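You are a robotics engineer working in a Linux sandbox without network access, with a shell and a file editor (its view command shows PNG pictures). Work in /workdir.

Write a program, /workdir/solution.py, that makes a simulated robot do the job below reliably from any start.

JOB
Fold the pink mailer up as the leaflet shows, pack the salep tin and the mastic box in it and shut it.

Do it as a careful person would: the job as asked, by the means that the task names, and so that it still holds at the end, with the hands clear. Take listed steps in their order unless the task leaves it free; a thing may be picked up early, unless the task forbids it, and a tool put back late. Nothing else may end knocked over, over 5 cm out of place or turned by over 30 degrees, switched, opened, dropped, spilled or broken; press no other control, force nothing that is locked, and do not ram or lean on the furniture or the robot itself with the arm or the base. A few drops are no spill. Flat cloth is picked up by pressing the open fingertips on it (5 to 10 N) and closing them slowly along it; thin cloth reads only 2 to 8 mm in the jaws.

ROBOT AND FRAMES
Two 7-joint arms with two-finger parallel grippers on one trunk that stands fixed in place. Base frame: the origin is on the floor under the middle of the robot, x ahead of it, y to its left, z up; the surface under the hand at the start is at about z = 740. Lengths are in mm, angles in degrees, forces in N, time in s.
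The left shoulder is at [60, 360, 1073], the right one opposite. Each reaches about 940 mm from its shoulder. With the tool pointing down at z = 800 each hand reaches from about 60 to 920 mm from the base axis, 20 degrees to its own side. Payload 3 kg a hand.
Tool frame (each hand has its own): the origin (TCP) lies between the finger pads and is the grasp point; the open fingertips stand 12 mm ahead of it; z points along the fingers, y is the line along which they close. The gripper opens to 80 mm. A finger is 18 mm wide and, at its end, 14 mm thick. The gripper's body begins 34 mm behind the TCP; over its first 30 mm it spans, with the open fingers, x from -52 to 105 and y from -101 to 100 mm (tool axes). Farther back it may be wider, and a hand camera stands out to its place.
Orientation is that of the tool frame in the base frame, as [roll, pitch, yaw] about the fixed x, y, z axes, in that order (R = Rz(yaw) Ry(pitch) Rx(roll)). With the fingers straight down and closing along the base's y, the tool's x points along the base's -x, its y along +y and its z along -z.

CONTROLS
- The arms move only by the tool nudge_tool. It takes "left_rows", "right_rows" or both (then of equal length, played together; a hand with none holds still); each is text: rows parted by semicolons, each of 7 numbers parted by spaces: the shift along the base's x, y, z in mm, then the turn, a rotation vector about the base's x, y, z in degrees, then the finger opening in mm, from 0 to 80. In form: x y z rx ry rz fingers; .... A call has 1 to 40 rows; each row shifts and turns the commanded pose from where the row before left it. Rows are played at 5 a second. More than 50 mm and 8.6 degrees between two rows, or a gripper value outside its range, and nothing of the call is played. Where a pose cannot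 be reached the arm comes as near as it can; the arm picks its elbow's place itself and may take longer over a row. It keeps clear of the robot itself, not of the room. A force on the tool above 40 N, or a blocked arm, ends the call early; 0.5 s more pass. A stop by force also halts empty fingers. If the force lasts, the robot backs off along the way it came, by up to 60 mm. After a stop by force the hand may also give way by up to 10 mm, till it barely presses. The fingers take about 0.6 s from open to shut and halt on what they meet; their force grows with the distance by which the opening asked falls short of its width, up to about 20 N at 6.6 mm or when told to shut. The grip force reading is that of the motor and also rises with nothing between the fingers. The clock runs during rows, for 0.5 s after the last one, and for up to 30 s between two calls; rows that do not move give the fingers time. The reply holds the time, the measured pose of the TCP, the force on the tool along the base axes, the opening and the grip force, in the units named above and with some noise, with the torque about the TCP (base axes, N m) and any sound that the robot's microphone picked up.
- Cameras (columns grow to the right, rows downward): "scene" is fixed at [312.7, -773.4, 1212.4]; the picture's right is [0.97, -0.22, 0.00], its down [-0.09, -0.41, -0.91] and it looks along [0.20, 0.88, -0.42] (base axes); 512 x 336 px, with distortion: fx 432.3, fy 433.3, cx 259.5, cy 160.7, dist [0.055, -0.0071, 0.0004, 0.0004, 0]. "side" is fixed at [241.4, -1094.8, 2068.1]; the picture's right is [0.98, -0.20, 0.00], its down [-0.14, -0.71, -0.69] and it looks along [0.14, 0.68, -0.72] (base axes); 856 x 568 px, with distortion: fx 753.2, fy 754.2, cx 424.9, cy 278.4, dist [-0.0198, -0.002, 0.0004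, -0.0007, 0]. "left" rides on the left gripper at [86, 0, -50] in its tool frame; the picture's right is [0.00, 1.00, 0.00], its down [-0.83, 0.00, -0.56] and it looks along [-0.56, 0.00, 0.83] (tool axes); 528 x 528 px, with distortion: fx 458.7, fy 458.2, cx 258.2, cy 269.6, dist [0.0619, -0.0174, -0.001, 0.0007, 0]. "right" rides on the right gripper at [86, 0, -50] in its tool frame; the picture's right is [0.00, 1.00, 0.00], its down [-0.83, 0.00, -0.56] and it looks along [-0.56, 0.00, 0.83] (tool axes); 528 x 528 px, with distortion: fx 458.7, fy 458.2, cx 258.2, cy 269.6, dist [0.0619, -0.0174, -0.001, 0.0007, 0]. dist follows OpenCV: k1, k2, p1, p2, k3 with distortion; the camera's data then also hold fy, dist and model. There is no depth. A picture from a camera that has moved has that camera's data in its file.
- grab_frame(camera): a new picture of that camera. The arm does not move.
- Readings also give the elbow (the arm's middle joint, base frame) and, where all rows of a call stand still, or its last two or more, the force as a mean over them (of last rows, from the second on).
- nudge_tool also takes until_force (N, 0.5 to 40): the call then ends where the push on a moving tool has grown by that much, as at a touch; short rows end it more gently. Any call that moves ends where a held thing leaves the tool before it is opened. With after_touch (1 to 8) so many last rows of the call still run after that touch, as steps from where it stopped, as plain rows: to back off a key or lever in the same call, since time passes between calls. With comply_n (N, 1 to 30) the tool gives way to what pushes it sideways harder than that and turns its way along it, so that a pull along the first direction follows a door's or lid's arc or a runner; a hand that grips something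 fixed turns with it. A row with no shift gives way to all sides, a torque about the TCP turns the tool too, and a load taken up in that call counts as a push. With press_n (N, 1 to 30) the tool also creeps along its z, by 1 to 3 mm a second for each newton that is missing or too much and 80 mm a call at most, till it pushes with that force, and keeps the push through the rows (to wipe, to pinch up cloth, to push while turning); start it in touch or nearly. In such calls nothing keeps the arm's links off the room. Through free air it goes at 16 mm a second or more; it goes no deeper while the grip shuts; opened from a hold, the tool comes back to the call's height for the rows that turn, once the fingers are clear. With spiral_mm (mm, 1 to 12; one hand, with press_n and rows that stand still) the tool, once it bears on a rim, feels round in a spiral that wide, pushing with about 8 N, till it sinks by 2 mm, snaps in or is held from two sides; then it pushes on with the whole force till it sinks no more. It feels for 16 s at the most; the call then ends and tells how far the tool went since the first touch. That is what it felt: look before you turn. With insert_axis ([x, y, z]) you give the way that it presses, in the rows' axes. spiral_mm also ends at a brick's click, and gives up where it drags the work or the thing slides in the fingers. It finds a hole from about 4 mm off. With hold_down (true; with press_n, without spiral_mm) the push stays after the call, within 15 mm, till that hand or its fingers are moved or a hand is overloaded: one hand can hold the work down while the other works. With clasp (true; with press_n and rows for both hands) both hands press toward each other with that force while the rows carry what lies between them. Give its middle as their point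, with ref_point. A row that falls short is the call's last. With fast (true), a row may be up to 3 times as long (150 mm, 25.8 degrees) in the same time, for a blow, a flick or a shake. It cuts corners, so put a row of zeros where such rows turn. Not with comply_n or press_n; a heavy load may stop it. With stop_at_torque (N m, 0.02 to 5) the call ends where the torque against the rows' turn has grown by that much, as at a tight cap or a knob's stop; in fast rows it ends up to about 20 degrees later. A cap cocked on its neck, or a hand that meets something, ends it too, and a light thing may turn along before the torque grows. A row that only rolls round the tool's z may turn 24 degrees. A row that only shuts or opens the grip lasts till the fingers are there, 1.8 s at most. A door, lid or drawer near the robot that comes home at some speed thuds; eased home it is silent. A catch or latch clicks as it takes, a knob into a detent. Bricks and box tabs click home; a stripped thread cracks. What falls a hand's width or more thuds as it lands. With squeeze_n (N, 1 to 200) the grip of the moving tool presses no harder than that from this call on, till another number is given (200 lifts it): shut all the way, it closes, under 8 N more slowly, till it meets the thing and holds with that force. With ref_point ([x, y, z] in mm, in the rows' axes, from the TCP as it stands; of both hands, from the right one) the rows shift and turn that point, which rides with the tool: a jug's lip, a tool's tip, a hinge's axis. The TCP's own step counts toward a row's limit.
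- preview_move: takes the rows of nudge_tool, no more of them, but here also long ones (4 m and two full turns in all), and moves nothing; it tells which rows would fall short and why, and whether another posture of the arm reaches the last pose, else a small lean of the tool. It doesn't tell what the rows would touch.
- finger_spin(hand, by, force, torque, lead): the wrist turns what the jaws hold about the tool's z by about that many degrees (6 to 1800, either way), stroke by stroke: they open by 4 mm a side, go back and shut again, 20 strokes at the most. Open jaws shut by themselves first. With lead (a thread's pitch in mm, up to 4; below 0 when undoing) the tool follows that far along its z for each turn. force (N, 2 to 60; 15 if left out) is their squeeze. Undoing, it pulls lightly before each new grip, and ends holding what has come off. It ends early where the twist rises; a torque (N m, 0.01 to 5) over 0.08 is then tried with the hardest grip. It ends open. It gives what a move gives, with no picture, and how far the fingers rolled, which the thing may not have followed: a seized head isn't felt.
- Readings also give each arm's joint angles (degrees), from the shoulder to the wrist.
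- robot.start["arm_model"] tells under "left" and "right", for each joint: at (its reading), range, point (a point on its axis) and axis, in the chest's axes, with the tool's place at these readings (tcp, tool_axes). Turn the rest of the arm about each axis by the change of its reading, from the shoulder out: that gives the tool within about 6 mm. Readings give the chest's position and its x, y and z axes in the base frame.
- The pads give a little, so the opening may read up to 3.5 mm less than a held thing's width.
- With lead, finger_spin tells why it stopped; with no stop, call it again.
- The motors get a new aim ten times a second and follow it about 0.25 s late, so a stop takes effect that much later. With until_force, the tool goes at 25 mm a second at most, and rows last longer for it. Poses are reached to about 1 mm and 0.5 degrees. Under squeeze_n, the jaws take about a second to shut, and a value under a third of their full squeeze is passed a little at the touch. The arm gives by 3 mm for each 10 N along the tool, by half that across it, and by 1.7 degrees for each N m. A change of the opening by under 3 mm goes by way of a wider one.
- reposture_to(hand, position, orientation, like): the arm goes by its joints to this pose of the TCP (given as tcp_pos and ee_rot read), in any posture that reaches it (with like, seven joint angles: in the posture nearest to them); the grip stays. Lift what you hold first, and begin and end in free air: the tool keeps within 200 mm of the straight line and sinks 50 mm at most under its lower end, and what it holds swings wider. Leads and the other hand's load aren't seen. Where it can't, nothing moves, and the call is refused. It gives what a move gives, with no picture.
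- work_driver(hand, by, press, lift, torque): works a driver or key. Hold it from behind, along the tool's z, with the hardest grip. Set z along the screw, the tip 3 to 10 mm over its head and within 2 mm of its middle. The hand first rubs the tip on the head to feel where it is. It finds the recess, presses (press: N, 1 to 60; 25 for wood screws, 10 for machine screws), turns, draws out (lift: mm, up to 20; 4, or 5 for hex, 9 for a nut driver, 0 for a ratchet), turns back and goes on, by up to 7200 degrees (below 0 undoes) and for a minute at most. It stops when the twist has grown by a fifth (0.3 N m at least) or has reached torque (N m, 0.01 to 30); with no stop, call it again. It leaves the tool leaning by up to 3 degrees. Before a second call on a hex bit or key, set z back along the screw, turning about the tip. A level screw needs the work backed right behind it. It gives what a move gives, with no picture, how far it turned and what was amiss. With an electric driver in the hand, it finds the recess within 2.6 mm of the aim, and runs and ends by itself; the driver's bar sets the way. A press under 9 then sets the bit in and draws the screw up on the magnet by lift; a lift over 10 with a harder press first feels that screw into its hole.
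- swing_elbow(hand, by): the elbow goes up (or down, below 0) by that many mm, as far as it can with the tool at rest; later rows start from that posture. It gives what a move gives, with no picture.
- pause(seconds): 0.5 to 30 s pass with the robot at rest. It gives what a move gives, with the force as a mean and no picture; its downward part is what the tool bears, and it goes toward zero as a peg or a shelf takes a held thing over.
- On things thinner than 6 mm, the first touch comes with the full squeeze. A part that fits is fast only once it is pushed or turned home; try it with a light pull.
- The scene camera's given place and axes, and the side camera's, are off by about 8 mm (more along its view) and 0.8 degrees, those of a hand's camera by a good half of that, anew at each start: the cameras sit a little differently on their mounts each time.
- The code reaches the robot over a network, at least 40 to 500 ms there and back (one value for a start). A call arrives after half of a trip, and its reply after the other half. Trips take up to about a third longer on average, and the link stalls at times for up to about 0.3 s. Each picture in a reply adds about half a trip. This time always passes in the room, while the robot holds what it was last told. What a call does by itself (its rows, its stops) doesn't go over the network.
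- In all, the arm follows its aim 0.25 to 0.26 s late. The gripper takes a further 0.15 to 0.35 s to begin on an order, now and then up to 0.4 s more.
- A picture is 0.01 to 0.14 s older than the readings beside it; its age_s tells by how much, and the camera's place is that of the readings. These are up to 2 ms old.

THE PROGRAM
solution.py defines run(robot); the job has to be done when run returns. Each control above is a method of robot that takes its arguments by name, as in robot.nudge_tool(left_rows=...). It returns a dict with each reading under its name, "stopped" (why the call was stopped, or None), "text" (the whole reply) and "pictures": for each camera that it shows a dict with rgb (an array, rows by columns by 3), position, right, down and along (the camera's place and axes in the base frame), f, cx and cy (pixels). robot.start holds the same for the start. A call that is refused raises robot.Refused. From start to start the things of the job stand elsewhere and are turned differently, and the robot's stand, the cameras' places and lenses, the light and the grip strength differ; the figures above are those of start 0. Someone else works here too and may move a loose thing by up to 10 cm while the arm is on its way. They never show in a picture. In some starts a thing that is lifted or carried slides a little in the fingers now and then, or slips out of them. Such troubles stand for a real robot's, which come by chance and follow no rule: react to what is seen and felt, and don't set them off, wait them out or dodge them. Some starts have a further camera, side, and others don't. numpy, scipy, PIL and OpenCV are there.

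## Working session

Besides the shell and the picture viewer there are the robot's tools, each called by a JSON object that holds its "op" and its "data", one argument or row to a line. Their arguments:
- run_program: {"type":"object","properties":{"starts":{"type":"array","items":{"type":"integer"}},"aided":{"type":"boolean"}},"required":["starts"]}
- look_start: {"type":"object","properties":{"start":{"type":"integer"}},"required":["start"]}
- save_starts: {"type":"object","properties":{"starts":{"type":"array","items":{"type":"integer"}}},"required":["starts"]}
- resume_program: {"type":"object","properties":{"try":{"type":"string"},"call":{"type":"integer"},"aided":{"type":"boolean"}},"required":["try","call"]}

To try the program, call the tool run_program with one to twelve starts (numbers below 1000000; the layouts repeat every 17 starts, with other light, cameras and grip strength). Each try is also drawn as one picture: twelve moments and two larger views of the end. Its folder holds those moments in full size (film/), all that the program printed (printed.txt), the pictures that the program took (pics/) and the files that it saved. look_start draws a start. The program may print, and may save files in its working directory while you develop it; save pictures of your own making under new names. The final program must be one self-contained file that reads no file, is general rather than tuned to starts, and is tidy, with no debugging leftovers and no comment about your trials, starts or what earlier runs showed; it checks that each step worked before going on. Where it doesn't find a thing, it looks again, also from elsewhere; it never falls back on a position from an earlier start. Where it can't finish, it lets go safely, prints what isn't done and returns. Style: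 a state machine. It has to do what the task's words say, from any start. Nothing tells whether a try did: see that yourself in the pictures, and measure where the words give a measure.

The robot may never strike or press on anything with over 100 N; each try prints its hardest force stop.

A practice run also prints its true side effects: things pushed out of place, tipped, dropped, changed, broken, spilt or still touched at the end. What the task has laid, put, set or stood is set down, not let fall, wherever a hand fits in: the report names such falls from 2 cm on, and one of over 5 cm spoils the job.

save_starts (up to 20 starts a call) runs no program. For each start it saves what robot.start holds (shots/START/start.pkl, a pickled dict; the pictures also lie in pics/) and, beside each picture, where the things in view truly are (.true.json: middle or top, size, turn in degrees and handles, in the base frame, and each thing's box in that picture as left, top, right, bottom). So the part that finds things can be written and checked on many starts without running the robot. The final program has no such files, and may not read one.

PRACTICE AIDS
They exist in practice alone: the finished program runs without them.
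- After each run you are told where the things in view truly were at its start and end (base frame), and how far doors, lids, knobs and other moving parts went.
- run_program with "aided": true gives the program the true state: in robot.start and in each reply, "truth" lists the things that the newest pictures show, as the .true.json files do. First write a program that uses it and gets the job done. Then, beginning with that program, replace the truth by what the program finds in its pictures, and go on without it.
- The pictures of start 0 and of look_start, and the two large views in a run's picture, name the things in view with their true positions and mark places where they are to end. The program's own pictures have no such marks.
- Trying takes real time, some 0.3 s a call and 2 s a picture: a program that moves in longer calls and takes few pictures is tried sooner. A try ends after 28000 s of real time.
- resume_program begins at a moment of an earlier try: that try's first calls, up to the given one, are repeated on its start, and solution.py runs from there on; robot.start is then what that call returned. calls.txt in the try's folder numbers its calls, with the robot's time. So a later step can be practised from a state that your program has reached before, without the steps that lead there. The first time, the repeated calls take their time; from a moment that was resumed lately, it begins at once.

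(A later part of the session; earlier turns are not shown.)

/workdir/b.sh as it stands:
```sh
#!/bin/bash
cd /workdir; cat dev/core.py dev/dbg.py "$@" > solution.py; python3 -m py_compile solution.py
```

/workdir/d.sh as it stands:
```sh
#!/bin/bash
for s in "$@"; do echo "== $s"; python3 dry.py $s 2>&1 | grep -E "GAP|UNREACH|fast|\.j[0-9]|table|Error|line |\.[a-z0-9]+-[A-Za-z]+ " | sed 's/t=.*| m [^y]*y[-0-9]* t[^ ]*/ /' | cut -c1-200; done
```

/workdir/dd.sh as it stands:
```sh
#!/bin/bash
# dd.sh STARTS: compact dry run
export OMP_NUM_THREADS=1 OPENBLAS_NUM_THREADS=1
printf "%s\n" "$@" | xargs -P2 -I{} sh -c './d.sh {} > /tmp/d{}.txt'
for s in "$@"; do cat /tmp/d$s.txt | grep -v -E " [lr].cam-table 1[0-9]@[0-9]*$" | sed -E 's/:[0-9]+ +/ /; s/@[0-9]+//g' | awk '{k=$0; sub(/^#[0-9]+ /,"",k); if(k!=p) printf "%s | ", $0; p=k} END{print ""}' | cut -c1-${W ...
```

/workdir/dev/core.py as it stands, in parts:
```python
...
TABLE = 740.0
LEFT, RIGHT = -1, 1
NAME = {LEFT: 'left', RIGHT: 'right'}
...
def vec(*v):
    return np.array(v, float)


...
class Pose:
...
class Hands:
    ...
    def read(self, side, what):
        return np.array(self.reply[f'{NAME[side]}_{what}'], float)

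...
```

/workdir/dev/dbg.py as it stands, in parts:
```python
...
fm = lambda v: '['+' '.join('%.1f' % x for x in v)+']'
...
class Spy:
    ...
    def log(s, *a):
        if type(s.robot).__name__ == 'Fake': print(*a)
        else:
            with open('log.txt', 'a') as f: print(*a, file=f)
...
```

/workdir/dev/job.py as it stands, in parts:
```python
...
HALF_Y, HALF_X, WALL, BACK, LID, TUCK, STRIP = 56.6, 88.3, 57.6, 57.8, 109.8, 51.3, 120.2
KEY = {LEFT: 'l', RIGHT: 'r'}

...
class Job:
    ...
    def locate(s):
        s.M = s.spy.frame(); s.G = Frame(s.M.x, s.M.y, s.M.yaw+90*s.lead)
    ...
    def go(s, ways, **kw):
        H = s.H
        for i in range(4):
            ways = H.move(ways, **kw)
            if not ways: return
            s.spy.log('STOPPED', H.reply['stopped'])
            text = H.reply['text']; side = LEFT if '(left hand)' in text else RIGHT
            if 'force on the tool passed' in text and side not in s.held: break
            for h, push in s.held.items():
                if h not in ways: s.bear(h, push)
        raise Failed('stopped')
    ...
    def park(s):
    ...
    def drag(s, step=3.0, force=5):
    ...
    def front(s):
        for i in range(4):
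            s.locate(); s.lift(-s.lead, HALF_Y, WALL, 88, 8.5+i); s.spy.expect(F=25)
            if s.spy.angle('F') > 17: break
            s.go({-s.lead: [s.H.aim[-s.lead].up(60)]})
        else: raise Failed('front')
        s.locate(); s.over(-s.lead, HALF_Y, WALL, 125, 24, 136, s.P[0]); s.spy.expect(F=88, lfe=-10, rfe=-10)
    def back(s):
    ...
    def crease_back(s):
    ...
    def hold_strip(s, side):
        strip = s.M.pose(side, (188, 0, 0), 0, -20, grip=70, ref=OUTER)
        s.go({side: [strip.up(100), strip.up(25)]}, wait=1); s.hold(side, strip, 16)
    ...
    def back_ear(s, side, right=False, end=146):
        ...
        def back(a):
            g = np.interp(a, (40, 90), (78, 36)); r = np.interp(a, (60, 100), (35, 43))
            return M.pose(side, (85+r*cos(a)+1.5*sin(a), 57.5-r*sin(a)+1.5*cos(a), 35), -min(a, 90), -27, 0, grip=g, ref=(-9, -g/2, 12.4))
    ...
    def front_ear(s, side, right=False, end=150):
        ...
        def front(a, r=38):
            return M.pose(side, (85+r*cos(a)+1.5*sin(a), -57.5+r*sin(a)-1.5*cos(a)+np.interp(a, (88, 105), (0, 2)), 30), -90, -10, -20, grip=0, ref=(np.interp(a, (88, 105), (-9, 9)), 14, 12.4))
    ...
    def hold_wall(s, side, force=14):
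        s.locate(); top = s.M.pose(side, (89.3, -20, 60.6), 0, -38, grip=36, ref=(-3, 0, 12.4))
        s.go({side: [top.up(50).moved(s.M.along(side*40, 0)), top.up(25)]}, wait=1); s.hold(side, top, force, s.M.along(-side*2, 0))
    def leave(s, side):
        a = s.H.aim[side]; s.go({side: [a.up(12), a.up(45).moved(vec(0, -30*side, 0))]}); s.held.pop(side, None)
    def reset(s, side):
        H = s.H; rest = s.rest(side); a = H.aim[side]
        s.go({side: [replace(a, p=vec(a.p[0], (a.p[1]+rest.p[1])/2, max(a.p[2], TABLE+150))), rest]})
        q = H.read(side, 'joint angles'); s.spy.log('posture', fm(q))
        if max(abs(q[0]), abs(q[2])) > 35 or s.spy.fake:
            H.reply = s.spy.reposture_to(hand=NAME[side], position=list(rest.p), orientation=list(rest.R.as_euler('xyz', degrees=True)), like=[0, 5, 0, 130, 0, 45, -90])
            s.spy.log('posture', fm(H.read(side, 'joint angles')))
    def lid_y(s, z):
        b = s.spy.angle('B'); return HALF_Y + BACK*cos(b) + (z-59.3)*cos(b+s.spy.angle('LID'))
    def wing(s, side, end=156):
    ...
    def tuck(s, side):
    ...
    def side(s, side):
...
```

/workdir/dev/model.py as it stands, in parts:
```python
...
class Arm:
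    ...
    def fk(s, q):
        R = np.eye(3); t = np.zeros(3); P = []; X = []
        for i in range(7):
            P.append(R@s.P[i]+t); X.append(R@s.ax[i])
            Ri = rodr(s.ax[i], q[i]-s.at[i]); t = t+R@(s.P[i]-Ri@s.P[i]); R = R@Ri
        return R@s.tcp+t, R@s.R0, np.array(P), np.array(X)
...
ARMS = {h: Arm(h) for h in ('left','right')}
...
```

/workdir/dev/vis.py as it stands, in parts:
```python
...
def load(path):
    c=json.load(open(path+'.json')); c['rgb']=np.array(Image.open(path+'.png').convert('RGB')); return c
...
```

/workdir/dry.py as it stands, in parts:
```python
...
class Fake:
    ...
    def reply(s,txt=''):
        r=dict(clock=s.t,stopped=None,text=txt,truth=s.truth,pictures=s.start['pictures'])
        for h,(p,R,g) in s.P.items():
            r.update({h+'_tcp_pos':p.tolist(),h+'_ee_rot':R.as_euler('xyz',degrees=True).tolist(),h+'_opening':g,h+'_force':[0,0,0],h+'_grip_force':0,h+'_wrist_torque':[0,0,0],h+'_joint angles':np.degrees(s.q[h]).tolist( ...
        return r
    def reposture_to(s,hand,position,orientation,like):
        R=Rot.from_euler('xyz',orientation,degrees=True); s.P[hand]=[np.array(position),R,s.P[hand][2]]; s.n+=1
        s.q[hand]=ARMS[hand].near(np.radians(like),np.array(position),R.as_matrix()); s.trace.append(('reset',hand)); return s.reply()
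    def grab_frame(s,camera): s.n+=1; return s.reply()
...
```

```bash
cd /workdir; cat > dev/search.py <<'E'
import sys,pickle; sys.path.insert(0,'dev')
from model import *
from multiprocessing import Pool
tr=pickle.load(open('/tmp/trace%s.pkl'%sys.argv[1],'rb'))
segs=[]; cur={}
for e in tr:
    if e[0]=='reset': cur[e[1]]=[]; segs.append((e[1],cur[e[1]]))
    else:
        for h in cur:
            p,R,g=e[1][h]
            if not cur[h] or np.linalg.norm(cur[h][-1][1]-p)+100*(cur[h][-1][2]*R.inv()).magnitude()>6: cur[h].append((e[0],p,R))
def family(arm,p,R):
    R=R.as_matrix(); q0=arm.near(np.radians([0,5,0,130,0,45,-90]),p,R); out=[q0]
    for sg in (1,-1):
        q=q0; d=np.array([sg,0,-sg,0,0,0,0.])
        for k in range(60):
            p0,R0,Pj,X=arm.fk(q); J=np.vstack([np.cross(X,p0-Pj).T/300,X.T]); n=np.linalg.svd(J)[2][-1]; d=n*np.sign(n@d)
            q=arm.step(q+d*.06,p,R)
            if k%8==7: out.append(q)
    return sorted(out,key=lambda q:arm.fk(q)[2][3][1])
def ev(a):
    h,seg,q,d=a; arm=ARMS[h]; q0=q; m6=999; ml=(999,0); err=0; ey=[]; 
    for (n0,p0,R0),(n,p,R) in zip(seg,seg[1:]):
        q=arm.step(arm.step(q,(p+p0)/2+d,Rot.from_rotvec((R*R0.inv()).as_rotvec()/2).as_matrix()@R0.as_matrix(),2),p+d,R.as_matrix())
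        f=arm.fk(q); err=max(err,np.linalg.norm(f[0]-p-d)); m6=min(m6,np.degrees(q[5])); mg=np.degrees(np.minimum(q-arm.rng[:,0],arm.rng[:,1]-q)); ml=min(ml,(mg.min(),mg.argmin()+1)); ey.append(f[2][3])
    ey=np.array(ey); s=1 if h=='left' else -1
    return '%4.0f:j6 %3.0f lim %3.0f(j%d) e%2.0f ey %3.0f..%3.0f ez%4.0f'%(np.degrees(q0[0]),m6,*ml,err,(s*ey[:,1]).min(),(s*ey[:,1]).max(),ey[:,2].min()), np.degrees(q0).round(0)
if __name__=='__main__':
  with Pool(2) as P:
    for i in map(int,sys.argv[2].split(',')):
      h,seg=segs[i]
      print('SEG',i,h,seg[0][0],seg[-1][0],len(seg))
      for d in eval(sys.argv[3]):
        d=np.array([*d,0.]); F=family(ARMS[h],seg[0][1]+d,seg[0][2]); print(' shift',d)
        for r,q in P.map(ev,[(h,seg,q,d) for q in F]): print('   ',r,q)
E
export OMP_NUM_THREADS=1 OPENBLAS_NUM_THREADS=1; time python3 dev/search.py 15 1 "[(0,0),(0,60),(60,60)]"
```

```text
SEG 1 left 106 153 181
 shift [0. 0. 0.]
     -87:j6   5 lim  19(j3) e 0 ey  57..309 ez1192 [ -87.  -44.   88.  134.   55.   63. -125.]
     -86:j6  -5 lim   0(j3) e 0 ey  64..324 ez1204 [ -86.  -27.   90.  136.   40.   52. -116.]
     -84:j6  -6 lim   1(j3) e 0 ey  65..324 ez1206 [ -84.  -12.   90.  137.   22.   45. -103.]
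     -75:j6 -17 lim  16(j6) e 0 ey  75..477 ez1221 [-75.  -1.  80. 138.   7.  42. -93.]
     -56:j6 -18 lim  15(j6) e 0 ey  69..454 ez1212 [-56.  -1.  61. 138.   6.  42. -92.]
     -36:j6 -33 lim   0(j5) e105 ey  64..416 ez1205 [-36.  -0.  42. 138.   5.  42. -91.]
     -17:j6 -33 lim   0(j5) e105 ey 138..399 ez1205 [-17.  -0.  22. 138.   5.  42. -91.]
       3:j6 -33 lim   0(j5) e105 ey 137..399 ez1205 [  3.  -0.   3. 138.   5.  42. -91.]
      22:j6 -33 lim   0(j5) e105 ey 117..399 ez1201 [ 22.  -0. -17. 138.   5.  42. -91.]
      42:j6 -33 lim   0(j5) e105 ey 127..399 ez1204 [ 42.  -0. -36. 138.   5.  42. -91.]
      61:j6 -33 lim   0(j5) e105 ey 137..399 ez1205 [ 61.  -0. -56. 138.   4.  42. -91.]
      80:j6 -33 lim   0(j5) e105 ey  65..399 ez1206 [ 80.  -1. -75. 138.   4.  42. -90.]
      94:j6  -1 lim   0(j1) e 0 ey 372..631 ez1144 [ 94.  -8. -88. 138.  -7.  42. -82.]
      95:j6   1 lim   0(j1) e 0 ey 372..631 ez1143 [ 95. -22. -90. 137. -26.  46. -68.]
      96:j6   1 lim   0(j1) e 0 ey 372..631 ez1144 [ 96. -38. -89. 135. -44.  54. -56.]
 shift [ 0. 60.  0.]
     -94:j6  -4 lim   9(j3) e 0 ey  84..327 ez1233 [ -94.  -43.   88.  134.   55.   63. -132.]
     -92:j6  -7 lim   3(j3) e 0 ey  88..327 ez1238 [ -92.  -27.   89.  136.   39.   52. -122.]
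     -90:j6  -9 lim   1(j3) e 0 ey  85..327 ez1234 [ -90.  -12.   88.  137.   21.   45. -110.]
     -78:j6 -22 lim  11(j6) e 0 ey  86..499 ez1236 [ -78.   -2.   77.  138.    8.   43. -100.]
     -59:j6 -30 lim   3(j6) e 0 ey 124..470 ez1240 [-59.  -1.  57. 138.   6.  43. -99.]
     -40:j6 -33 lim   0(j6) e 0 ey 123..429 ez1237 [-40.  -1.  38. 138.   6.  43. -98.]
     -20:j6 -33 lim   0(j6) e 0 ey 123..385 ez1237 [-20.  -1.  19. 138.   5.  43. -98.]
      -1:j6 -33 lim   0(j5) e120 ey 127..441 ez1226 [ -1.  -1.  -1. 138.   5.  43. -98.]
      19:j6 -33 lim   0(j5) e120 ey 127..441 ez1226 [ 19.  -1. -20. 138.   5.  43. -98.]
      38:j6 -33 lim   0(j5) e120 ey 132..441 ez1226 [ 38.  -1. -40. 138.   4.  43. -98.]
      58:j6 -33 lim   0(j5) e120 ey 138..441 ez1226 [ 58.  -1. -59. 138.   4.  43. -97.]
      77:j6 -33 lim   0(j5) e120 ey 141..441 ez1226 [ 77.  -3. -78. 138.   1.  43. -95.]
      86:j6  -7 lim   0(j1) e 9 ey 373..603 ez1214 [ 86. -13. -88. 138. -14.  44. -84.]
      88:j6  -4 lim   0(j1) e 0 ey 373..603 ez1195 [ 88. -27. -89. 137. -33.  49. -71.]
      89:j6  -1 lim   0(j1) e 0 ey 374..604 ez1146 [ 89. -44. -88. 135. -49.  59. -60.]
 shift [60. 60.  0.]
      74:j6  30 lim  25(j2) e 0 ey  39..207 ez1125 [  74.   74.  -95.  120.   76.   89. -139.]
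      75:j6  18 lim  33(j4) e 0 ey  55..271 ez1171 [  75.   56.  -88.  121.   64.   74. -135.]
      73:j6   7 lim  33(j4) e 0 ey  72..302 ez1199 [  73.   39.  -81.  123.   50.   62. -127.]
      67:j6  -2 lim  31(j6) e 0 ey  82..314 ez1211 [  67.   25.  -71.  124.   34.   53. -118.]
      53:j6  -8 lim  25(j6) e 0 ey  86..316 ez1215 [  53.   15.  -56.  126.   22.   48. -109.]
      36:j6 -33 lim   0(j5) e130 ey 183..417 ez1203 [  36.   11.  -38.  126.   14.   47. -104.]
      17:j6 -33 lim   0(j5) e130 ey 168..417 ez1203 [  17.    9.  -19.  126.    9.   46. -100.]
      -2:j6 -33 lim   0(j5) e130 ey 186..417 ez1203 [ -2.   9.   0. 126.   5.  46. -98.]
     -21:j6 -33 lim   0(j5) e130 ey  86..417 ez1203 [-21.   9.  20. 126.   1.  45. -95.]
     -40:j6 -15 lim  18(j6) e 0 ey  93..446 ez1222 [-40.  11.  39. 126.  -5.  46. -91.]
     -57:j6 -14 lim  19(j6) e 0 ey 106..486 ez1210 [-57.  15.  57. 126. -13.  46. -85.]
     -70:j6 -14 lim  19(j6) e 0 ey 122..521 ez1181 [-70.  25.  71. 125. -26.  50. -76.]
     -76:j6 -15 lim  18(j6) e 0 ey 149..560 ez1143 [-76.  39.  80. 124. -43.  57. -65.]
     -78:j6  23 lim  18(j2) e 0 ey 421..625 ez1092 [-78.  55.  87. 122. -58.  68. -57.]
     -78:j6  47 lim   0(j2) e 0 ey 480..650 ez1001 [-78.  73.  94. 120. -71.  82. -51.]
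real	0m26.422s
user	0m48.118s
sys	0m0.157s
```

```bash
cd /workdir; python3 - <<'E'
s=open('dev/search.py').read()
a=s.index('def family'); b=s.index('def ev')
s=s[:a]+'''def family(arm,p,R):
    R=R.as_matrix(); out=[]
    for sg,j2s in ((1,(85,70,55,40,25)),(0,(5,)),(-1,(25,40,55,70))):
        for j2 in j2s:
            q=np.radians([sg*85,j2,-sg*90,130,sg*j2,45+j2*.4,-90-sg*j2*.7])
            for k in range(60):
                p0,R0,Pj,X=arm.fk(q); e=np.r_[(p-p0)/300,Rot.from_matrix(R@R0.T).as_rotvec(),(np.radians(j2)-q[1]) if sg else -q[2]]; e*=min(1,.3/max(1e-9,np.linalg.norm(e)))
                J=np.vstack([np.cross(X,p0-Pj).T/300,X.T,np.eye(7)[1 if sg else 2]]); q=q+J.T@np.linalg.solve(J@J.T+1e-4*np.eye(7),e)
            out.append(q)
    return out
'''+s[b:]
open('dev/search.py','w').write(s)
E
export OMP_NUM_THREADS=1 OPENBLAS_NUM_THREADS=1; time python3 dev/search.py 15 1 "[(0,0),(0,60),(30,60)]"; python3 dev/search.py 15 0,2,3,4,5,6 "[(0,60)]"
```

```text
SEG 1 left 106 153 181
 shift [0. 0. 0.]
      88:j6  35 lim  15(j2) e 0 ey  37..170 ez1097 [  88.   85. -101.  131.   81.   97. -137.]
      90:j6  25 lim  29(j2) e 0 ey  41..244 ez1140 [  90.   70.  -97.  132.   73.   84. -134.]
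      92:j6  13 lim  30(j4) e 0 ey  50..295 ez1174 [  92.   55.  -94.  133.   63.   72. -130.]
      93:j6   2 lim  30(j4) e 0 ey  59..312 ez1196 [  93.   40.  -92.  134.   52.   61. -124.]
      95:j6  -8 lim  25(j6) e 0 ey  64..324 ez1205 [  95.   25.  -90.  136.   38.   51. -114.]
       5:j6 -33 lim   0(j5) e105 ey 138..399 ez1205 [  5.  -0.   0. 138.   5.  42. -91.]
     -84:j6 -20 lim  13(j6) e 0 ey  91..517 ez1193 [-84.  25.  90. 137. -30.  47. -66.]
     -83:j6 -20 lim  13(j6) e 0 ey 126..560 ez1150 [-83.  40.  91. 135. -46.  56. -55.]
     -82:j6  26 lim  13(j7) e 0 ey 397..644 ez1097 [-82.  55.  93. 133. -59.  67. -47.]
     -81:j6  45 lim   0(j2) e 0 ey 438..655 ez1000 [-81.  70.  96. 132. -69.  79. -42.]
 shift [ 0. 60.  0.]
      81:j6  32 lim  15(j2) e 0 ey  39..198 ez1102 [  81.   85. -101.  131.   81.   98. -144.]
      83:j6  21 lim  24(j4) e 0 ey  49..276 ez1164 [  83.   70.  -97.  132.   72.   85. -141.]
      85:j6   8 lim  25(j4) e 0 ey  68..317 ez1213 [  85.   55.  -94.  133.   63.   72. -137.]
      87:j6 -23 lim  10(j6) e 0 ey  88..328 ez1237 [  87.   40.  -92.  134.   52.   61. -131.]
      88:j6 -26 lim   7(j6) e 0 ey 123..327 ez1241 [  88.   25.  -91.  136.   37.   51. -121.]
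      -2:j6 -33 lim   0(j5) e120 ey 127..441 ez1226 [ -2.  -1.  -0. 138.   5.  43. -98.]
     -92:j6 -20 lim  13(j6) e 0 ey 109..541 ez1201 [-92.  25.  91. 137. -30.  48. -73.]
     -91:j6 -22 lim  11(j6) e 0 ey 131..581 ez1158 [-91.  40.  91. 135. -46.  56. -62.]
     -90:j6  25 lim  16(j7) e 0 ey 456..658 ez1092 [-90.  55.  93. 133. -58.  67. -54.]
     -88:j6  45 lim   0(j2) e 0 ey 496..669 ez 997 [-88.  70.  96. 132. -68.  79. -49.]
 shift [30. 60.  0.]
      77:j6  35 lim  15(j2) e 0 ey  35..177 ez1096 [  77.   85. -100.  126.   82.   98. -142.]
      79:j6  24 lim  28(j4) e 0 ey  44..249 ez1153 [  79.   70.  -95.  126.   73.   85. -140.]
      80:j6  13 lim  29(j4) e 0 ey  60..313 ez1192 [  80.   55.  -91.  127.   63.   73. -136.]
      80:j6   1 lim  29(j4) e 0 ey  78..340 ez1217 [  80.   40.  -87.  129.   51.   62. -129.]
      77:j6 -19 lim  14(j6) e 0 ey  87..345 ez1227 [  77.   25.  -81.  130.   37.   52. -120.]
      -2:j6 -33 lim   0(j6) e 0 ey 119..363 ez1222 [ -2.   4.   0. 132.   5.  44. -98.]
     -81:j6 -17 lim  16(j6) e 0 ey 117..536 ez1188 [-81.  25.  81. 131. -29.  49. -74.]
     -84:j6 -19 lim  14(j6) e 0 ey 142..574 ez1148 [-84.  40.  86. 129. -45.  57. -63.]
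     -84:j6  24 lim  18(j7) e 0 ey 440..643 ez1099 [-84.  55.  90. 128. -58.  68. -55.]
     -83:j6  45 lim   0(j2) e 0 ey 487..660 ez1001 [-83.  70.  94. 127. -69.  79. -50.]
SEG 0 right 101 170 26
 shift [ 0. 60.  0.]
      95:j6  88 lim  11(j2) e 0 ey  37.. 44 ez1078 [  95.   85.  -99.  132.   84.   97. -128.]
      97:j6  76 lim  27(j2) e 0 ey  51.. 69 ez1148 [  97.   70.  -96.  133.   76.   83. -126.]
      98:j6  63 lim  36(j4) e 0 ey  81..117 ez1207 [  98.   55.  -93.  134.   66.   71. -122.]
      99:j6  52 lim  35(j4) e 0 ey 120..185 ez1251 [  99.   40.  -90.  135.   55.   59. -116.]
      99:j6  43 lim  33(j4) e 0 ey 155..260 ez1277 [  99.   25.  -88.  137.   41.   49. -107.]
      12:j6  16 lim  31(j4) e 0 ey 310..346 ez1310 [ 12.   1.  -0. 139.   8.  39. -84.]
     -76:j6  13 lim  30(j4) e 0 ey 460..528 ez1254 [-76.  25.  87. 138. -30.  44. -57.]
     -76:j6  23 lim  32(j4) e 0 ey 522..579 ez1211 [-76.  40.  89. 136. -47.  52. -45.]
     -76:j6  37 lim  29(j2) e 0 ey 574..624 ez1145 [-76.  55.  91. 135. -59.  63. -38.]
     -75:j6  52 lim  14(j2) e 0 ey 612..652 ez1071 [-75.  70.  94. 133. -70.  75. -33.]
SEG 2 left 155 165 46
 shift [ 0. 60.  0.]
      80:j6  97 lim  13(j2) e 0 ey  65..163 ez1116 [  80.   85. -103.  132.   78.   96. -143.]
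      83:j6  83 lim  29(j2) e 0 ey  80..201 ez1195 [  83.   70.  -99.  133.   69.   83. -140.]
      86:j6  70 lim  40(j4) e 0 ey 117..239 ez1237 [  86.   55.  -97.  134.   59.   71. -135.]
      89:j6  58 lim  38(j4) e 0 ey 181..268 ez1252 [  89.   40.  -96.  135.   48.   60. -128.]
      92:j6  44 lim  36(j4) e 0 ey 214..403 ez1261 [  92.   25.  -97.  137.   33.   51. -117.]
      -4:j6  44 lim  35(j4) e 0 ey 335..400 ez1278 [ -4.  -3.  -0. 139.  -0.  45. -94.]
     -99:j6  15 lim  15(j2) e 0 ey 493..661 ez1076 [-99.  25.  97. 137. -33.  51. -70.]
     -96:j6  18 lim   6(j2) e 0 ey 562..669 ez1028 [-96.  40.  96. 135. -48.  60. -60.]
     -93:j6  22 lim   0(j2) e 0 ey 585..672 ez1001 [-93.  55.  97. 134. -59.  71. -52.]
     -90:j6  22 lim   0(j2) e 0 ey 585..672 ez 999 [-90.  70.  99. 133. -69.  83. -47.]
SEG 3 left 167 202 20
 shift [ 0. 60.  0.]
      83:j6  94 lim  16(j2) e 0 ey  41.. 53 ez1123 [  83.   85. -102.  134.   82.   99. -141.]
      86:j6  83 lim  31(j2) e 0 ey  64.. 75 ez1199 [  86.   70.  -98.  134.   74.   86. -139.]
      88:j6  71 lim  35(j4) e 0 ey 100..123 ez1255 [  88.   55.  -96.  135.   64.   73. -135.]
      91:j6  59 lim  34(j4) e 0 ey 141..186 ez1291 [  91.   40.  -94.  136.   54.   62. -128.]
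      94:j6  46 lim  33(j4) e 0 ey 172..261 ez1310 [  94.   25.  -95.  138.   40.   52. -119.]
      -1:j6  28 lim  31(j4) e 0 ey 303..356 ez1333 [ -1.  -2.  -0. 141.   8.  42. -97.]
     -96:j6   5 lim  28(j4) e 0 ey 497..537 ez1239 [-96.  25.  95. 139. -27.  46. -71.]
     -93:j6  10 lim  30(j4) e 0 ey 532..585 ez1202 [-93.  40.  94. 138. -44.  54. -59.]
     -91:j6  24 lim  25(j2) e 0 ey 583..630 ez1127 [-91.  55.  95. 136. -57.  65. -51.]
     -89:j6  41 lim   8(j2) e 0 ey 612..658 ez1036 [-89.  70.  97. 135. -67.  77. -46.]
SEG 4 right 172 199 101
 shift [ 0. 60.  0.]
      94:j6  70 lim   5(j2) e 0 ey  35.. 47 ez1028 [  94.   85. -101.  131.   79.   95. -120.]
      97:j6  60 lim  15(j2) e 0 ey  36.. 73 ez1082 [  97.   70.  -97.  132.   70.   82. -118.]
      99:j6  50 lim  26(j2) e 0 ey  40..120 ez1135 [  99.   55.  -94.  133.   61.   70. -113.]
     100:j6  40 lim  34(j4) e 0 ey  53..185 ez1183 [ 100.   40.  -92.  135.   49.   59. -106.]
     102:j6  30 lim  33(j4) e 0 ey  75..259 ez1225 [102.  25. -91. 136.  34.  50. -96.]
      11:j6   0 lim  28(j4) e 0 ey 188..388 ez1298 [ 11.  -1.   0. 138.  -0.  43. -71.]
     -80:j6   0 lim  28(j4) e 0 ey 284..515 ez1267 [-80.  25.  91. 136. -34.  50. -47.]
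     -78:j6   4 lim  30(j4) e 0 ey 343..546 ez1241 [-78.  40.  92. 135. -49.  59. -37.]
     -77:j6  21 lim  29(j7) e 0 ey 433..597 ez1183 [-77.  55.  94. 133. -61.  70. -30.]
     -75:j6  44 lim  17(j2) e 0 ey 500..637 ez1092 [-75.  70.  97. 132. -70.  82. -25.]
SEG 5 right 201 211 45
 shift [ 0. 60.  0.]
      93:j6  94 lim  16(j2) e 0 ey  44..156 ez1130 [  93.   85. -103.  130.   78.   96. -128.]
      96:j6  80 lim  33(j2) e 0 ey  67..191 ez1210 [  96.   70.  -99.  131.   69.   83. -125.]
      99:j6  67 lim  41(j4) e 0 ey 112..224 ez1236 [  99.   55.  -96.  132.   59.   71. -120.]
     101:j6  51 lim  39(j4) e 0 ey 172..260 ez1251 [ 101.   40.  -94.  134.   48.   60. -113.]
     104:j6  42 lim  36(j4) e 0 ey 210..373 ez1259 [ 104.   25.  -94.  136.   33.   51. -103.]
      11:j6  41 lim  36(j4) e 0 ey 322..374 ez1280 [ 11.  -2.   0. 137.  -0.  45. -79.]
     -83:j6  15 lim  12(j2) e 0 ey 470..649 ez1061 [-83.  25.  95. 136. -33.  51. -56.]
     -80:j6  20 lim   3(j2) e 0 ey 536..655 ez1014 [-80.  40.  94. 134. -48.  60. -46.]
     -77:j6  22 lim   0(j2) e 0 ey 553..657 ez1000 [-77.  55.  96. 132. -59.  71. -38.]
     -75:j6  22 lim   0(j2) e 0 ey 552..657 ez1000 [-75.  70.  99. 131. -69.  83. -34.]
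SEG 6 right 213 223 39
 shift [ 0. 60.  0.]
      94:j6  23 lim   1(j2) e 0 ey  34.. 79 ez1007 [  94.   85. -103.  126.   78.   98. -123.]
      97:j6  24 lim   0(j2) e 0 ey  35.. 78 ez1005 [  97.   70.  -98.  127.   69.   85. -120.]
      99:j6  14 lim  11(j2) e 0 ey  34..105 ez1056 [  99.   55.  -95.  128.   59.   73. -115.]
     101:j6  -3 lim  27(j2) e 0 ey  39..172 ez1132 [ 101.   40.  -92.  129.   47.   62. -108.]
     102:j6 -20 lim  13(j6) e 0 ey  72..210 ez1207 [102.  25. -90. 131.  32.  53. -98.]
      15:j6  12 lim  37(j4) e 0 ey 170..349 ez1300 [ 15.   0.   0. 133.  -0.  47. -75.]
     -72:j6  35 lim  37(j4) e 0 ey 302..444 ez1295 [-72.  25.  90. 131. -32.  53. -52.]
     -71:j6  41 lim  39(j4) e 0 ey 327..515 ez1272 [-71.  40.  92. 129. -47.  62. -42.]
     -70:j6  52 lim  36(j5) e 0 ey 365..581 ez1234 [-70.  55.  95. 128. -59.  73. -35.]
     -68:j6  64 lim  30(j5) e 0 ey 407..619 ez1185 [-68.  70.  98. 127. -69.  85. -30.]
real	0m20.906s
user	0m33.579s
sys	0m0.197s
```

```bash
cd /workdir; python3 - <<'E'
import sys; sys.path.insert(0,'dev')
from model import *
exec(open('dev/core.py').read())
arm=ARMS['left']
for rest in (Pose(vec(540,330,970),90),Pose(vec(500,380,1010),90)):
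  R=rest.R.as_matrix()
  Q={k:arm.near(np.radians(v),rest.p,R) for k,v in dict(UP=[0,5,0,130,0,45,-90],IN=[90,70,-97,132,73,84,-134],OUT=[-78,30,90,135,-38,52,-58]).items()}
  for k,q in Q.items(): print(k,np.degrees(q).round(0),arm.fk(q)[2][3].round(0))
  for a,b in (('UP','IN'),('UP','OUT'),('IN','OUT')):
    print(a,b,[ (arm.fk(Q[a]+(Q[b]-Q[a])*t)[0]-rest.p).round(0).tolist() for t in (.25,.5,.75)])
E
```

```text
UP [  2.  -3.   2. 139.   0.  45. -87.] [ 125.  355. 1393.]
IN [  90.   71. -100.  132.   70.   84. -133.] [ 141.   65. 1187.]
OUT [-90.  31.  96. 136. -39.  55. -58.] [ 141.  517. 1348.]
UP IN [[-72.0, 12.0, -133.0], [-118.0, 54.0, -184.0], [-82.0, 81.0, -140.0]]
UP OUT [[-22.0, 7.0, -65.0], [-38.0, -2.0, -97.0], [-29.0, -13.0, -78.0]]
IN OUT [[-228.0, 131.0, -252.0], [-308.0, 1.0, -294.0], [-155.0, -67.0, -197.0]]
UP [ -1. -14.  -1. 144.  -0.  50. -92.] [  65.  362. 1400.]
IN [  91.   71. -108.  138.   64.   87. -139.] [ 135.   69. 1201.]
OUT [-108.   42.  110.  140.  -44.   65.  -59.] [  74.  565. 1326.]
UP IN [[-67.0, -5.0, -140.0], [-118.0, 32.0, -196.0], [-85.0, 70.0, -150.0]]
UP OUT [[-34.0, 13.0, -101.0], [-62.0, -8.0, -154.0], [-44.0, -32.0, -124.0]]
IN OUT [[-262.0, 119.0, -262.0], [-356.0, -47.0, -306.0], [-173.0, -120.0, -219.0]]
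```

```bash
cd /workdir; python3 - <<'E'
s=open('dev/job.py').read()
a=s.index('    def reset(s, side)'); b=s.index('    def lid_y')
s=s[:a]+'''    def reset(s, side, like=UP):
        H = s.H; rest = s.rest(side); a = H.aim[side]
        s.go({side: [replace(a, p=vec(a.p[0], (a.p[1]+rest.p[1])/2, max(a.p[2], TABLE+150))), rest]})
        q = H.read(side, 'joint angles'); s.spy.log('posture', fm(q))
        if np.abs(q-like)[1:5:3].max() > 10:
            H.reply = s.spy.reposture_to(hand=NAME[side], position=list(rest.p), orientation=list(rest.R.as_euler('xyz', degrees=True)), like=like)
            s.spy.log('posture', fm(H.read(side, 'joint angles')))
'''+s[b:]
s=s.replace("KEY = {LEFT","UP, IN, OUT = [0, 0, 0, 135, 0, 45, -90], [90, 70, -97, 132, 73, 84, -134], [-80, 30, 90, 135, -38, 52, -58]\nKEY = {LEFT")
s=s.replace("""            if not ways: return
""","""            if 'out of reach' in H.reply['text']: s.spy.log('SHORT')
            if not ways: return
""")
open('dev/job.py','w').write(s)
E
cat > dev/x1.py <<'E'
def run(robot):
    J = Job(robot); H = J.H; J.P = (148, 149) if J.lead == RIGHT else (149.5, 150)
    try:
        J.park(); J.drag(); J.front(); J.back(); J.crease_back(); t = J.lead; J.reset(t, IN); J.back_ear(t); J.front_ear(t)
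        J.reset(t); J.locate(); J.hold_strip(t); J.leave(-t); J.reset(-t, IN)
        J.back_ear(-t, True); J.front_ear(-t, True); J.side(-t)
        J.spy.grab_frame(camera='scene'); J.spy.grab_frame(camera=NAME[-t])
        J.reset(-t); J.locate(); J.hold_strip(t); J.wing(-t)
        J.reset(-t); J.hold_wall(-t); J.leave(t); J.reset(t, IN); J.side(t)
        J.reset(t); J.hold_wall(-t); J.wing(t); J.reset(t, OUT); J.tuck(t); J.reset(t)
        J.spy.grab_frame(camera='scene'); J.spy.grab_frame(camera=NAME[t])
    except Failed as e: J.spy.log('FAILED', e)
E
./b.sh dev/job.py dev/x1.py; time W=8000 ./dd.sh 15 9
```

```text
== 15 | #81 crease_back r.block-LID -11 | #82 crease_back r.block-LID -12; r.slab-lw 2 | #83 crease_back r.block-LID -12 | #84 crease_back r.block-LID -9 | #90 back_ear r.block-rw -0 | #91 back_ear r.slab-F 3 | #108 back_ear l.block-lw -0 | #109 back_ear l.slab-F 3 | #112 back_ear l.block-LID -0; l.block-lw -0 | #114 back_ear l.block-LID 3; l.block-lw 1 | #140 side l.slab-lt 4; l.slab-li 4 | #141 side l.slab-lt -1; l.slab-li -1; l.slab-lo 1; l.slab-lfe 5 | #142 side l.slab-lo 3; l.slab-lt 2; l.slab-li 2 | #143 side l.slab-lo 3; l.slab-lt 3; l.slab-li 3 | #144 side l.slab-lo 4; l.slab-lt 4; l.slab-li 4 | #146 side l.slab-lo 1; l.slab-lt 1; l.slab-li 1 | #147 side l.slab-lfe 3; l.slab-lo -2; l.slab-lt -2; l.slab-li -2 | #148 side l.slab-lfe 1; l.slab-lo -4; l.slab-lt -4; l.slab-li -4 | #149 side l.slab-lfe -1; l.slab-lo -7; l.slab-lt -7; l.slab-li -7 | #150 side l.slab-lfe -3; l.slab-lo -9; l.slab-lt -9; l.slab-li -9 | #161 wing l.slab-lw 4 | #187 side r.slab-rt 4; r.slab-ri 4 | #188 side r.slab-rt -1; r.slab-ri -1; r.slab-ro 1; r.slab-rfe 5 | #189 side r.slab-ro 3; r.slab-rt 2; r.slab-ri 2 | #190 side r.slab-ro 3; r.slab-rt 3; r.slab-ri 3 | #191 side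 r.slab-ro 4; r.slab-rt 4; r.slab-ri 4 | #193 side r.slab-ro 1; r.slab-rt 1; r.slab-ri 1 | #194 side r.slab-rfe 3; r.slab-ro -2; r.slab-rt -2; r.slab-ri -2 | #195 side r.slab-rfe 1; r.slab-ro -4; r.slab-rt -4; r.slab-ri -4 | #196 side r.slab-rfe -1; r.slab-ro -7; r.slab-rt -7; r.slab-ri -7 | #197 side r.slab-rfe -3; r.slab-ro -9; r.slab-rt -9; r.slab-ri -9 | #206 wing r.slab-rw 4 | #217 tuck r.slab-T -1 | #219 tuck r.slab-T 4 | 
== 9 | #1 park l.j6=6 | #2 park l.j6=0 | #4 park l.j6=2 | #7 park l.j6=6 | #8 park l.j6=0 | #10 park l.j6=2 | #13 park l.j6=6 | #14 park l.j6=1 | #16 park l.j6=2 | #26 lift l.j6=11 | #27 lift l.j6=8 | #29 hold l.j6=7 | #33 lift l.j6=7 | #34 over l.j6=8 | #35 over r.j6=12 | #36 hold l.j6=6 | #37 over r.j6=11 | #38 crease r.j6=11 | #39 over r.j6=12 | #40 over l.j6=6 | #43 lift r.j6=12 | #45 hold r.j6=10 | #49 lift r.j6=10 | #50 over r.j6=12 | #51 over l.j6=12 | #52 hold r.j6=10 | #53 over l.j6=11 | #55 over r.j6=10 | #61 hold_strip r.j6=11 | #62 hold r.j6=8 | #69 crease_back l.block-LID -11 | #70 crease_back l.block-LID -12; l.slab-rw 2 | #71 crease_back l.block-LID -12 | #72 crease_back l.block-LID -9 | #78 back_ear l.block-lw -0 | #79 back_ear l.slab-F 3 | #93 leave r.j6=8 | #96 back_ear r.block-rw -0 | #97 back_ear r.slab-F 3 | #100 back_ear r.block-LID -0; r.block-rw -0 | #102 back_ear r.block-LID 3; r.block-rw 1 | #128 side r.slab-rt 4; r.slab-ri 4 | #129 side r.slab-rt -1; r.slab-ri -1; r.slab-ro 1; r.slab-rfe 5 | #130 side r.slab-ro 3; r.slab-rt 2; r.slab-ri 2 | #131 side r.slab-ro 3; r.slab-rt 3; r.slab-ri 3 | #132 side r.slab-ro 4; r.slab-rt 4; r.slab-ri 4 | #134 side r.slab-ro 1; r.slab-rt 1; r.slab-ri 1 | #135 side r.slab-rfe 3; r.slab-ro -2; r.slab-rt -2; r.slab-ri -2 | #136 side r.slab-rfe 1; r.slab-ro -4; r.slab-rt -4; r.slab-ri -4 |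 #137 side r.slab-rfe -1; r.slab-ro -7; r.slab-rt -7; r.slab-ri -7 | #138 side r.slab-rfe -3; r.slab-ro -9; r.slab-rt -9; r.slab-ri -9 | #149 wing r.slab-rw 4 | #175 side l.slab-lt 4; l.slab-li 4 | #176 side l.slab-lt -1; l.slab-li -1; l.slab-lo 1; l.slab-lfe 5 | #177 side l.slab-lo 3; l.slab-lt 2; l.slab-li 2 | #178 side l.slab-lo 3; l.slab-lt 3; l.slab-li 3 | #179 side l.slab-lo 4; l.slab-lt 4; l.slab-li 4 | #181 side l.slab-lo 1; l.slab-lt 1; l.slab-li 1 | #182 side l.slab-lfe 3; l.slab-lo -2; l.slab-lt -2; l.slab-li -2 | #183 side l.slab-lfe 1; l.slab-lo -4; l.slab-lt -4; l.slab-li -4 | #184 side l.slab-lfe -1; l.slab-lo -7; l.slab-lt -7; l.slab-li -7 | #185 side l.slab-lfe -3; l.slab-lo -9; l.slab-lt -9; l.slab-li -9 | #194 wing l.slab-lw 4 | #205 tuck l.slab-T -1 | #207 tuck l.slab-T 4 | #211 tuck l.fast 29 | 
real	1m41.111s
user	3m18.958s
sys	0m0.471s
```

{"op": "run_program", "data": {
  "starts": [15,9,4],
  "aided": true
}}

```text
start 15: the program ran to its end; ended at 651 s after 273 calls; force stops 2, the hardest at 40 N; side effects: parcel left side is still touched; parcel left roll is still touched; picture: runs/053_start15/film.png
truly, at the start (base frame, mm): pink mailer middle [599.0, 77.0, 741.0], turned 180.0 degrees; salep tin middle [537.0, 322.0, 748.0], turned 17.0 degrees; pink mailer inside top [599.0, 73.0, 743.0], turned 180.0 degrees; mastic box middle [590.0, -238.0, 748.0], turned 162.0 degrees; pink mailer tuck flap middle [598.0, -173.0, 741.0], turned to -0.0 degrees (shut 90.0, open 0.0); pink mailer lid middle [598.0, -93.0, 741.0], turned to -0.0 degrees (shut 90.0, open 0.0); pink mailer right lid wing middle [500.0, -93.0, 741.0], turned to 0.0 degrees (shut 90.0, open 0.0); pink mailer back wall middle [599.0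, -9.0, 741.0], turned to -0.0 degrees (shut 90.0, open 0.0); pink mailer left lid wing middle [697.0, -94.0, 741.0], turned to 0.0 degrees (shut 90.0, open 0.0); pink mailer right front ear middle [489.0, 161.0, 741.0], turned to -0.0 degrees (shut 90.0, open 0.0); pink mailer right back ear middle [489.0, -7.0, 741.0], turned to 0.0 degrees (shut 90.0, open 0.0); pink mailer front wall middle [599.0, 162.0, 741.0], turned to 0.0 degrees (shut 90.0, open 0.0); pink mailer left back ear middle [709.0, -8.0, 741.0], turned to 0.0 degrees (shut 90.0, open 0.0); pink mailer right outer wall middle [482.0, 77.0, 741.0], turned to -0.0 degrees (shut 90.0, open 0.0); pink mailer right wall top middle [449.0, 77.0, 741.0], turned to 0.0 degrees (shut 90.0, open 0.0); pink mailer right inner wall middle [417.0, 77.0, 741.0], turned to 0.0 degrees (shut 90.0, open 0.0)
truly, at the end (base frame, mm): pink mailer middle [524.0, -63.0, 741.0], turned -90.0 degrees; salep tin middle [599.0, 380.0, 748.0], turned 0.0 degrees; pink mailer inside top [528.0, -63.0, 743.0], turned -90.0 degrees; mastic box middle [598.0, -380.0, 748.0], turned -180.0 degrees; pink mailer left wall top middle [524.0, 22.0, 800.0], turned to 88.2 degrees (shut 90.0, open 0.0); pink mailer left front ear middle [490.0, 22.0, 771.0], turned to 89.5 degrees (shut 90.0, open 0.0); pink mailer left outer wall middle [524.0, 26.0, 771.0], turned to 89.8 degrees (shut 90.0, open 0.0); pink mailer left inner wall middle [524.0, 18.0, 771.0], turned to 91.1 degrees (shut 90.0, open 0.0); pink mailer left back ear middle [559.0, 22.0, 772.0], turned to 89.6 degrees (shut 90.0, open 0.0); pink mailer left lid wing middle [589.0, 18.0, 859.0], turned to 80.0 degrees (shut 90.0, open 0.0); pink mailer front wall middle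 [466.0, -63.0, 770.0], turned to 85.9 degrees (shut 90.0, open 0.0); pink mailer back wall middle [584.0, -63.0, 771.0], turned to 84.1 degrees (shut 90.0, open 0.0); pink mailer lid middle [608.0, -63.0, 850.0], turned to -17.5 degrees (shut 90.0, open 0.0); pink mailer right inner wall middle [524.0, -144.0, 771.0], turned to 89.9 degrees (shut 90.0, open 0.0); pink mailer right wall top middle [524.0, -148.0, 800.0], turned to 89.4 degrees (shut 90.0, open 0.0); pink mailer right front ear middle [491.0, -148.0, 771.0], turned to 89.4 degrees (shut 90.0, open 0.0)
truly, parts that move: pink mailer tuck flap turns from 90 (shut) to 0 (open) degrees: -0 at the start, -23.6 to 119.2 on the way, 52 at the end; pink mailer lid turns from 90 (shut) to 0 (open) degrees: -0 at the start, -42.8 to 9.2 on the way, -17.5 at the end; pink mailer right lid wing turns from 90 (shut) to 0 (open) degrees: 0 at the start, 0 to 157.2 on the way, 91.8 at the end; pink mailer back wall turns from 90 (shut) to 0 (open) degrees: -0 at the start, -0.1 to 148.8 on the way, 84.1 at the end; pink mailer left lid wing turns from 90 (shut) to 0 (open) degrees: 0 at the start, 0 to 137.8 on the way, 80 at the end; pink mailer right front ear turns from 90 (shut) to 0 (open) degrees: -0 at the start, -23.4 to 144.8 on the way, 89.4 at the end; pink mailer right back ear turns from 90 (shut) to 0 (open) degrees: 0 at the start, -29.4 to 142 on the way, 89.4 at the end; pink mailer front wall turns from 90 (shut) to 0 (open) degrees: 0 at the start, 0 to 146.8 on the way, 85.9 at the end

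start 9: the program ran to its end; ended at 622 s after 265 calls; force stops 1, the hardest at 40 N; side effects: parcel right side is still touched; parcel right roll is still touched; picture: runs/053_start9/film.png
truly, at the start (base frame, mm): pink mailer middle [505.0, -98.0, 741.0], turned -55.0 degrees; salep tin middle [405.0, 304.0, 748.0], turned -161.0 degrees; pink mailer inside top [508.0, -96.0, 743.0], turned -55.0 degrees; mastic box middle [366.0, -429.0, 748.0], turned 97.0 degrees; pink mailer left lid wing middle [588.0, 80.0, 741.0], turned to 0.0 degrees (shut 90.0, open 0.0); pink mailer tuck flap middle [710.0, 45.0, 741.0], turned to -0.0 degrees (shut 90.0, open 0.0); pink mailer lid middle [644.0, -1.0, 741.0], turned to -0.0 degrees (shut 90.0, open 0.0); pink mailer left back ear middle [511.0, 40.0, 741.0], turned to 0.0 degrees (shut 90.0, open 0.0); pink mailer right inner wall middle [609.0, -247.0, 741.0], turned to 0.0 degrees (shut 90.0, open 0.0); pink mailer right wall top middle [591.0, -221.0, 741.0], turned to 0.0 degrees (shut 90.0, open 0.0); pink mailer right front ear middle [499.0, -236.0, 741.0], turned to -0.0 degrees (shut 90.0, open 0.0); pink mailer right outer wall middle [572.0, -195.0, 741.0], turned to -0.0 degrees (shut 90.0, open 0.0); pink mailer back wall middle [575.0, -49.0, 741.0], turned to -0.0 degrees (shut 90.0, open 0.0); pink mailer right lid wing middle [701.0, -81.0, 741.0], turned to 0.0 degrees (shut 90.0, open 0.0); pink mailer right back ear middle [637.0, -140.0, 741.0], turned to 0.0 degrees (shut 90.0, open 0.0); pink mailer left outer wall middle [438.0, -2.0, 741.0], turned to -0.0 degrees (shut 90.0, open 0.0)
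truly, at the end (base frame, mm): pink mailer middle [496.0, 64.0, 741.0], turned -90.0 degrees; salep tin middle [529.0, 381.0, 748.0], turned -180.0 degrees; pink mailer inside top [500.0, 64.0, 743.0], turned -90.0 degrees; mastic box middle [366.0, -429.0, 748.0], turned 97.0 degrees; pink mailer right wall top middle [497.0, -20.0, 800.0], turned to 88.9 degrees (shut 90.0, open 0.0); pink mailer right front ear middle [463.0, -21.0, 771.0], turned to 90.0 degrees (shut 90.0, open 0.0); pink mailer right outer wall middle [497.0, -24.0, 771.0], turned to 90.4 degrees (shut 90.0, open 0.0); pink mailer right inner wall middle [497.0, -17.0, 771.0], turned to 90.4 degrees (shut 90.0, open 0.0); pink mailer right back ear middle [531.0, -21.0, 772.0], turned to 90.0 degrees (shut 90.0, open 0.0); pink mailer right lid wing middle [562.0, -16.0, 859.0], turned to 81.6 degrees (shut 90.0, open 0.0); pink mailer front wall middle [438.0, 64.0, 770.0], turned to 86.0 degrees (shut 90.0, open 0.0); pink mailer back wall middle [556.0, 64.0, 771.0], turned to 84.2 degrees (shut 90.0, open 0.0); pink mailer lid middle [581.0, 65.0, 850.0], turned to -17.7 degrees (shut 90.0, open 0.0); pink mailer left inner wall middle [496.0, 145.0, 771.0], turned to 89.8 degrees (shut 90.0, open 0.0); pink mailer left wall top middle [496.0, 149.0, 800.0], turned to 89.5 degrees (shut 90.0, open 0.0); pink mailer left front ear middle [462.0, 149.0, 771.0], turned to 89.4 degrees (shut 90.0, open 0.0)
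truly, parts that move: pink mailer left lid wing turns from 90 (shut) to 0 (open) degrees: 0 at the start, 0 to 157.5 on the way, 88.4 at the end; pink mailer tuck flap turns from 90 (shut) to 0 (open) degrees: -0 at the start, -24.9 to 119.4 on the way, 51.9 at the end; pink mailer lid turns from 90 (shut) to 0 (open) degrees: -0 at the start, -43.2 to 9.7 on the way, -17.7 at the end; pink mailer left back ear turns from 90 (shut) to 0 (open) degrees: 0 at the start, -31.8 to 142.3 on the way, 89.4 at the end; pink mailer right inner wall turns from 90 (shut) to 0 (open) degrees: 0 at the start, 0 to 109.5 on the way, 90.4 at the end; pink mailer right wall top turns from 90 (shut) to 0 (open) degrees: 0 at the start, -0.3 to 98.2 on the way, 88.9 at the end; pink mailer right front ear turns from 90 (shut) to 0 (open) degrees: -0 at the start, -24.9 to 145.8 on the way, 90 at the end; pink mailer right outer wall turns from 90 (shut) to 0 (open) degrees: -0 at the start, -0.6 to 90.4 on the way, 90.4 at the end

start 4: the program ran to its end; ended at 558 s after 236 calls; force stops 0; side effects: none; picture: runs/053_start4/film.png
truly, at the start (base frame, mm): pink mailer middle [564.0, 6.0, 741.0], turned -46.0 degrees; salep tin middle [504.0, 283.0, 748.0], turned -65.0 degrees; pink mailer inside top [567.0, 9.0, 743.0], turned -46.0 degrees; mastic box middle [443.0, -236.0, 748.0], turned 41.0 degrees; pink mailer right front ear middle [580.0, -131.0, 741.0], turned to -0.0 degrees (shut 90.0, open 0.0); pink mailer front wall middle [503.0, -53.0, 741.0], turned to 0.0 degrees (shut 90.0, open 0.0); pink mailer right outer wall middle [646.0, -78.0, 741.0], turned to -0.0 degrees (shut 90.0, open 0.0); pink mailer right wall top middle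 [668.0, -101.0, 741.0], turned to 0.0 degrees (shut 90.0, open 0.0); pink mailer left lid wing middle [617.0, 196.0, 741.0], turned to 0.0 degrees (shut 90.0, open 0.0); pink mailer right inner wall middle [691.0, -124.0, 741.0], turned to 0.0 degrees (shut 90.0, open 0.0); pink mailer left back ear middle [547.0, 144.0, 741.0], turned to 0.0 degrees (shut 90.0, open 0.0); pink mailer left inner wall middle [437.0, 136.0, 741.0], turned to 0.0 degrees (shut 90.0, open 0.0); pink mailer left wall top middle [459.0, 113.0, 741.0], turned to 0.0 degrees (shut 90.0, open 0.0); pink mailer left outer wall middle [482.0, 90.0, 741.0], turned to -0.0 degrees (shut 90.0, open 0.0); pink mailer lid middle [685.0, 125.0, 741.0], turned to -0.0 degrees (shut 90.0, open 0.0); pink mailer back wall middle [625.0, 66.0, 741.0], turned to -0.0 degrees (shut 90.0, open 0.0)
truly, at the end (base frame, mm): pink mailer middle [496.0, 57.0, 741.0], turned -90.0 degrees; salep tin middle [564.0, 380.0, 748.0], turned 0.0 degrees; pink mailer inside top [500.0, 57.0, 743.0], turned -90.0 degrees; mastic box middle [564.0, -381.0, 748.0], turned 0.0 degrees; pink mailer left inner wall middle [497.0, 151.0, 800.0], turned to 57.4 degrees (shut 90.0, open 0.0); pink mailer right inner wall middle [496.0, -42.0, 798.0], turned to 55.0 degrees (shut 90.0, open 0.0); pink mailer left wall top middle [497.0, 180.0, 790.0], turned to 56.7 degrees (shut 90.0, open 0.0); pink mailer right wall top middle [495.0, -70.0, 787.0], turned to 61.8 degrees (shut 90.0, open 0.0); pink mailer left lid wing middle [562.0, 154.0, 855.0], turned to 0.1 degrees (shut 90.0, open 0.0); pink mailer left front ear middle [464.0, 144.0, 770.0], turned to 84.5 degrees (shut 90.0, open 0.0); pink mailer right lid wing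 middle [540.0, -26.0, 856.0], turned to 76.0 degrees (shut 90.0, open 0.0); pink mailer left outer wall middle [497.0, 163.0, 764.0], turned to 51.4 degrees (shut 90.0, open 0.0); pink mailer left back ear middle [531.0, 144.0, 771.0], turned to 83.3 degrees (shut 90.0, open 0.0); pink mailer right front ear middle [463.0, -31.0, 770.0], turned to 83.7 degrees (shut 90.0, open 0.0); pink mailer right outer wall middle [495.0, -52.0, 763.0], turned to 47.0 degrees (shut 90.0, open 0.0); pink mailer right back ear middle [530.0, -32.0, 771.0], turned to 82.9 degrees (shut 90.0, open 0.0)
truly, parts that move: pink mailer right front ear turns from 90 (shut) to 0 (open) degrees: -0 at the start, -27 to 145.9 on the way, 83.7 at the end; pink mailer front wall turns from 90 (shut) to 0 (open) degrees: 0 at the start, 0 to 148 on the way, 87.2 at the end; pink mailer right outer wall turns from 90 (shut) to 0 (open) degrees: -0 at the start, -0 to 90.4 on the way, 47 at the end; pink mailer right wall top turns from 90 (shut) to 0 (open) degrees: 0 at the start, -1.6 to 98.8 on the way, 61.8 at the end; pink mailer left lid wing turns from 90 (shut) to 0 (open) degrees: 0 at the start, 0 to 0.2 on the way, 0.1 at the end; pink mailer right inner wall turns from 90 (shut) to 0 (open) degrees: 0 at the start, -1.2 to 99.1 on the way, 55 at the end; pink mailer left back ear turns from 90 (shut) to 0 (open) degrees: 0 at the start, -29 to 142.4 on the way, 83.3 at the end; pink mailer left inner wall turns from 90 (shut) to 0 (open) degrees: 0 at the start, -1 to 97.5 on the way, 57.4 at the end
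```

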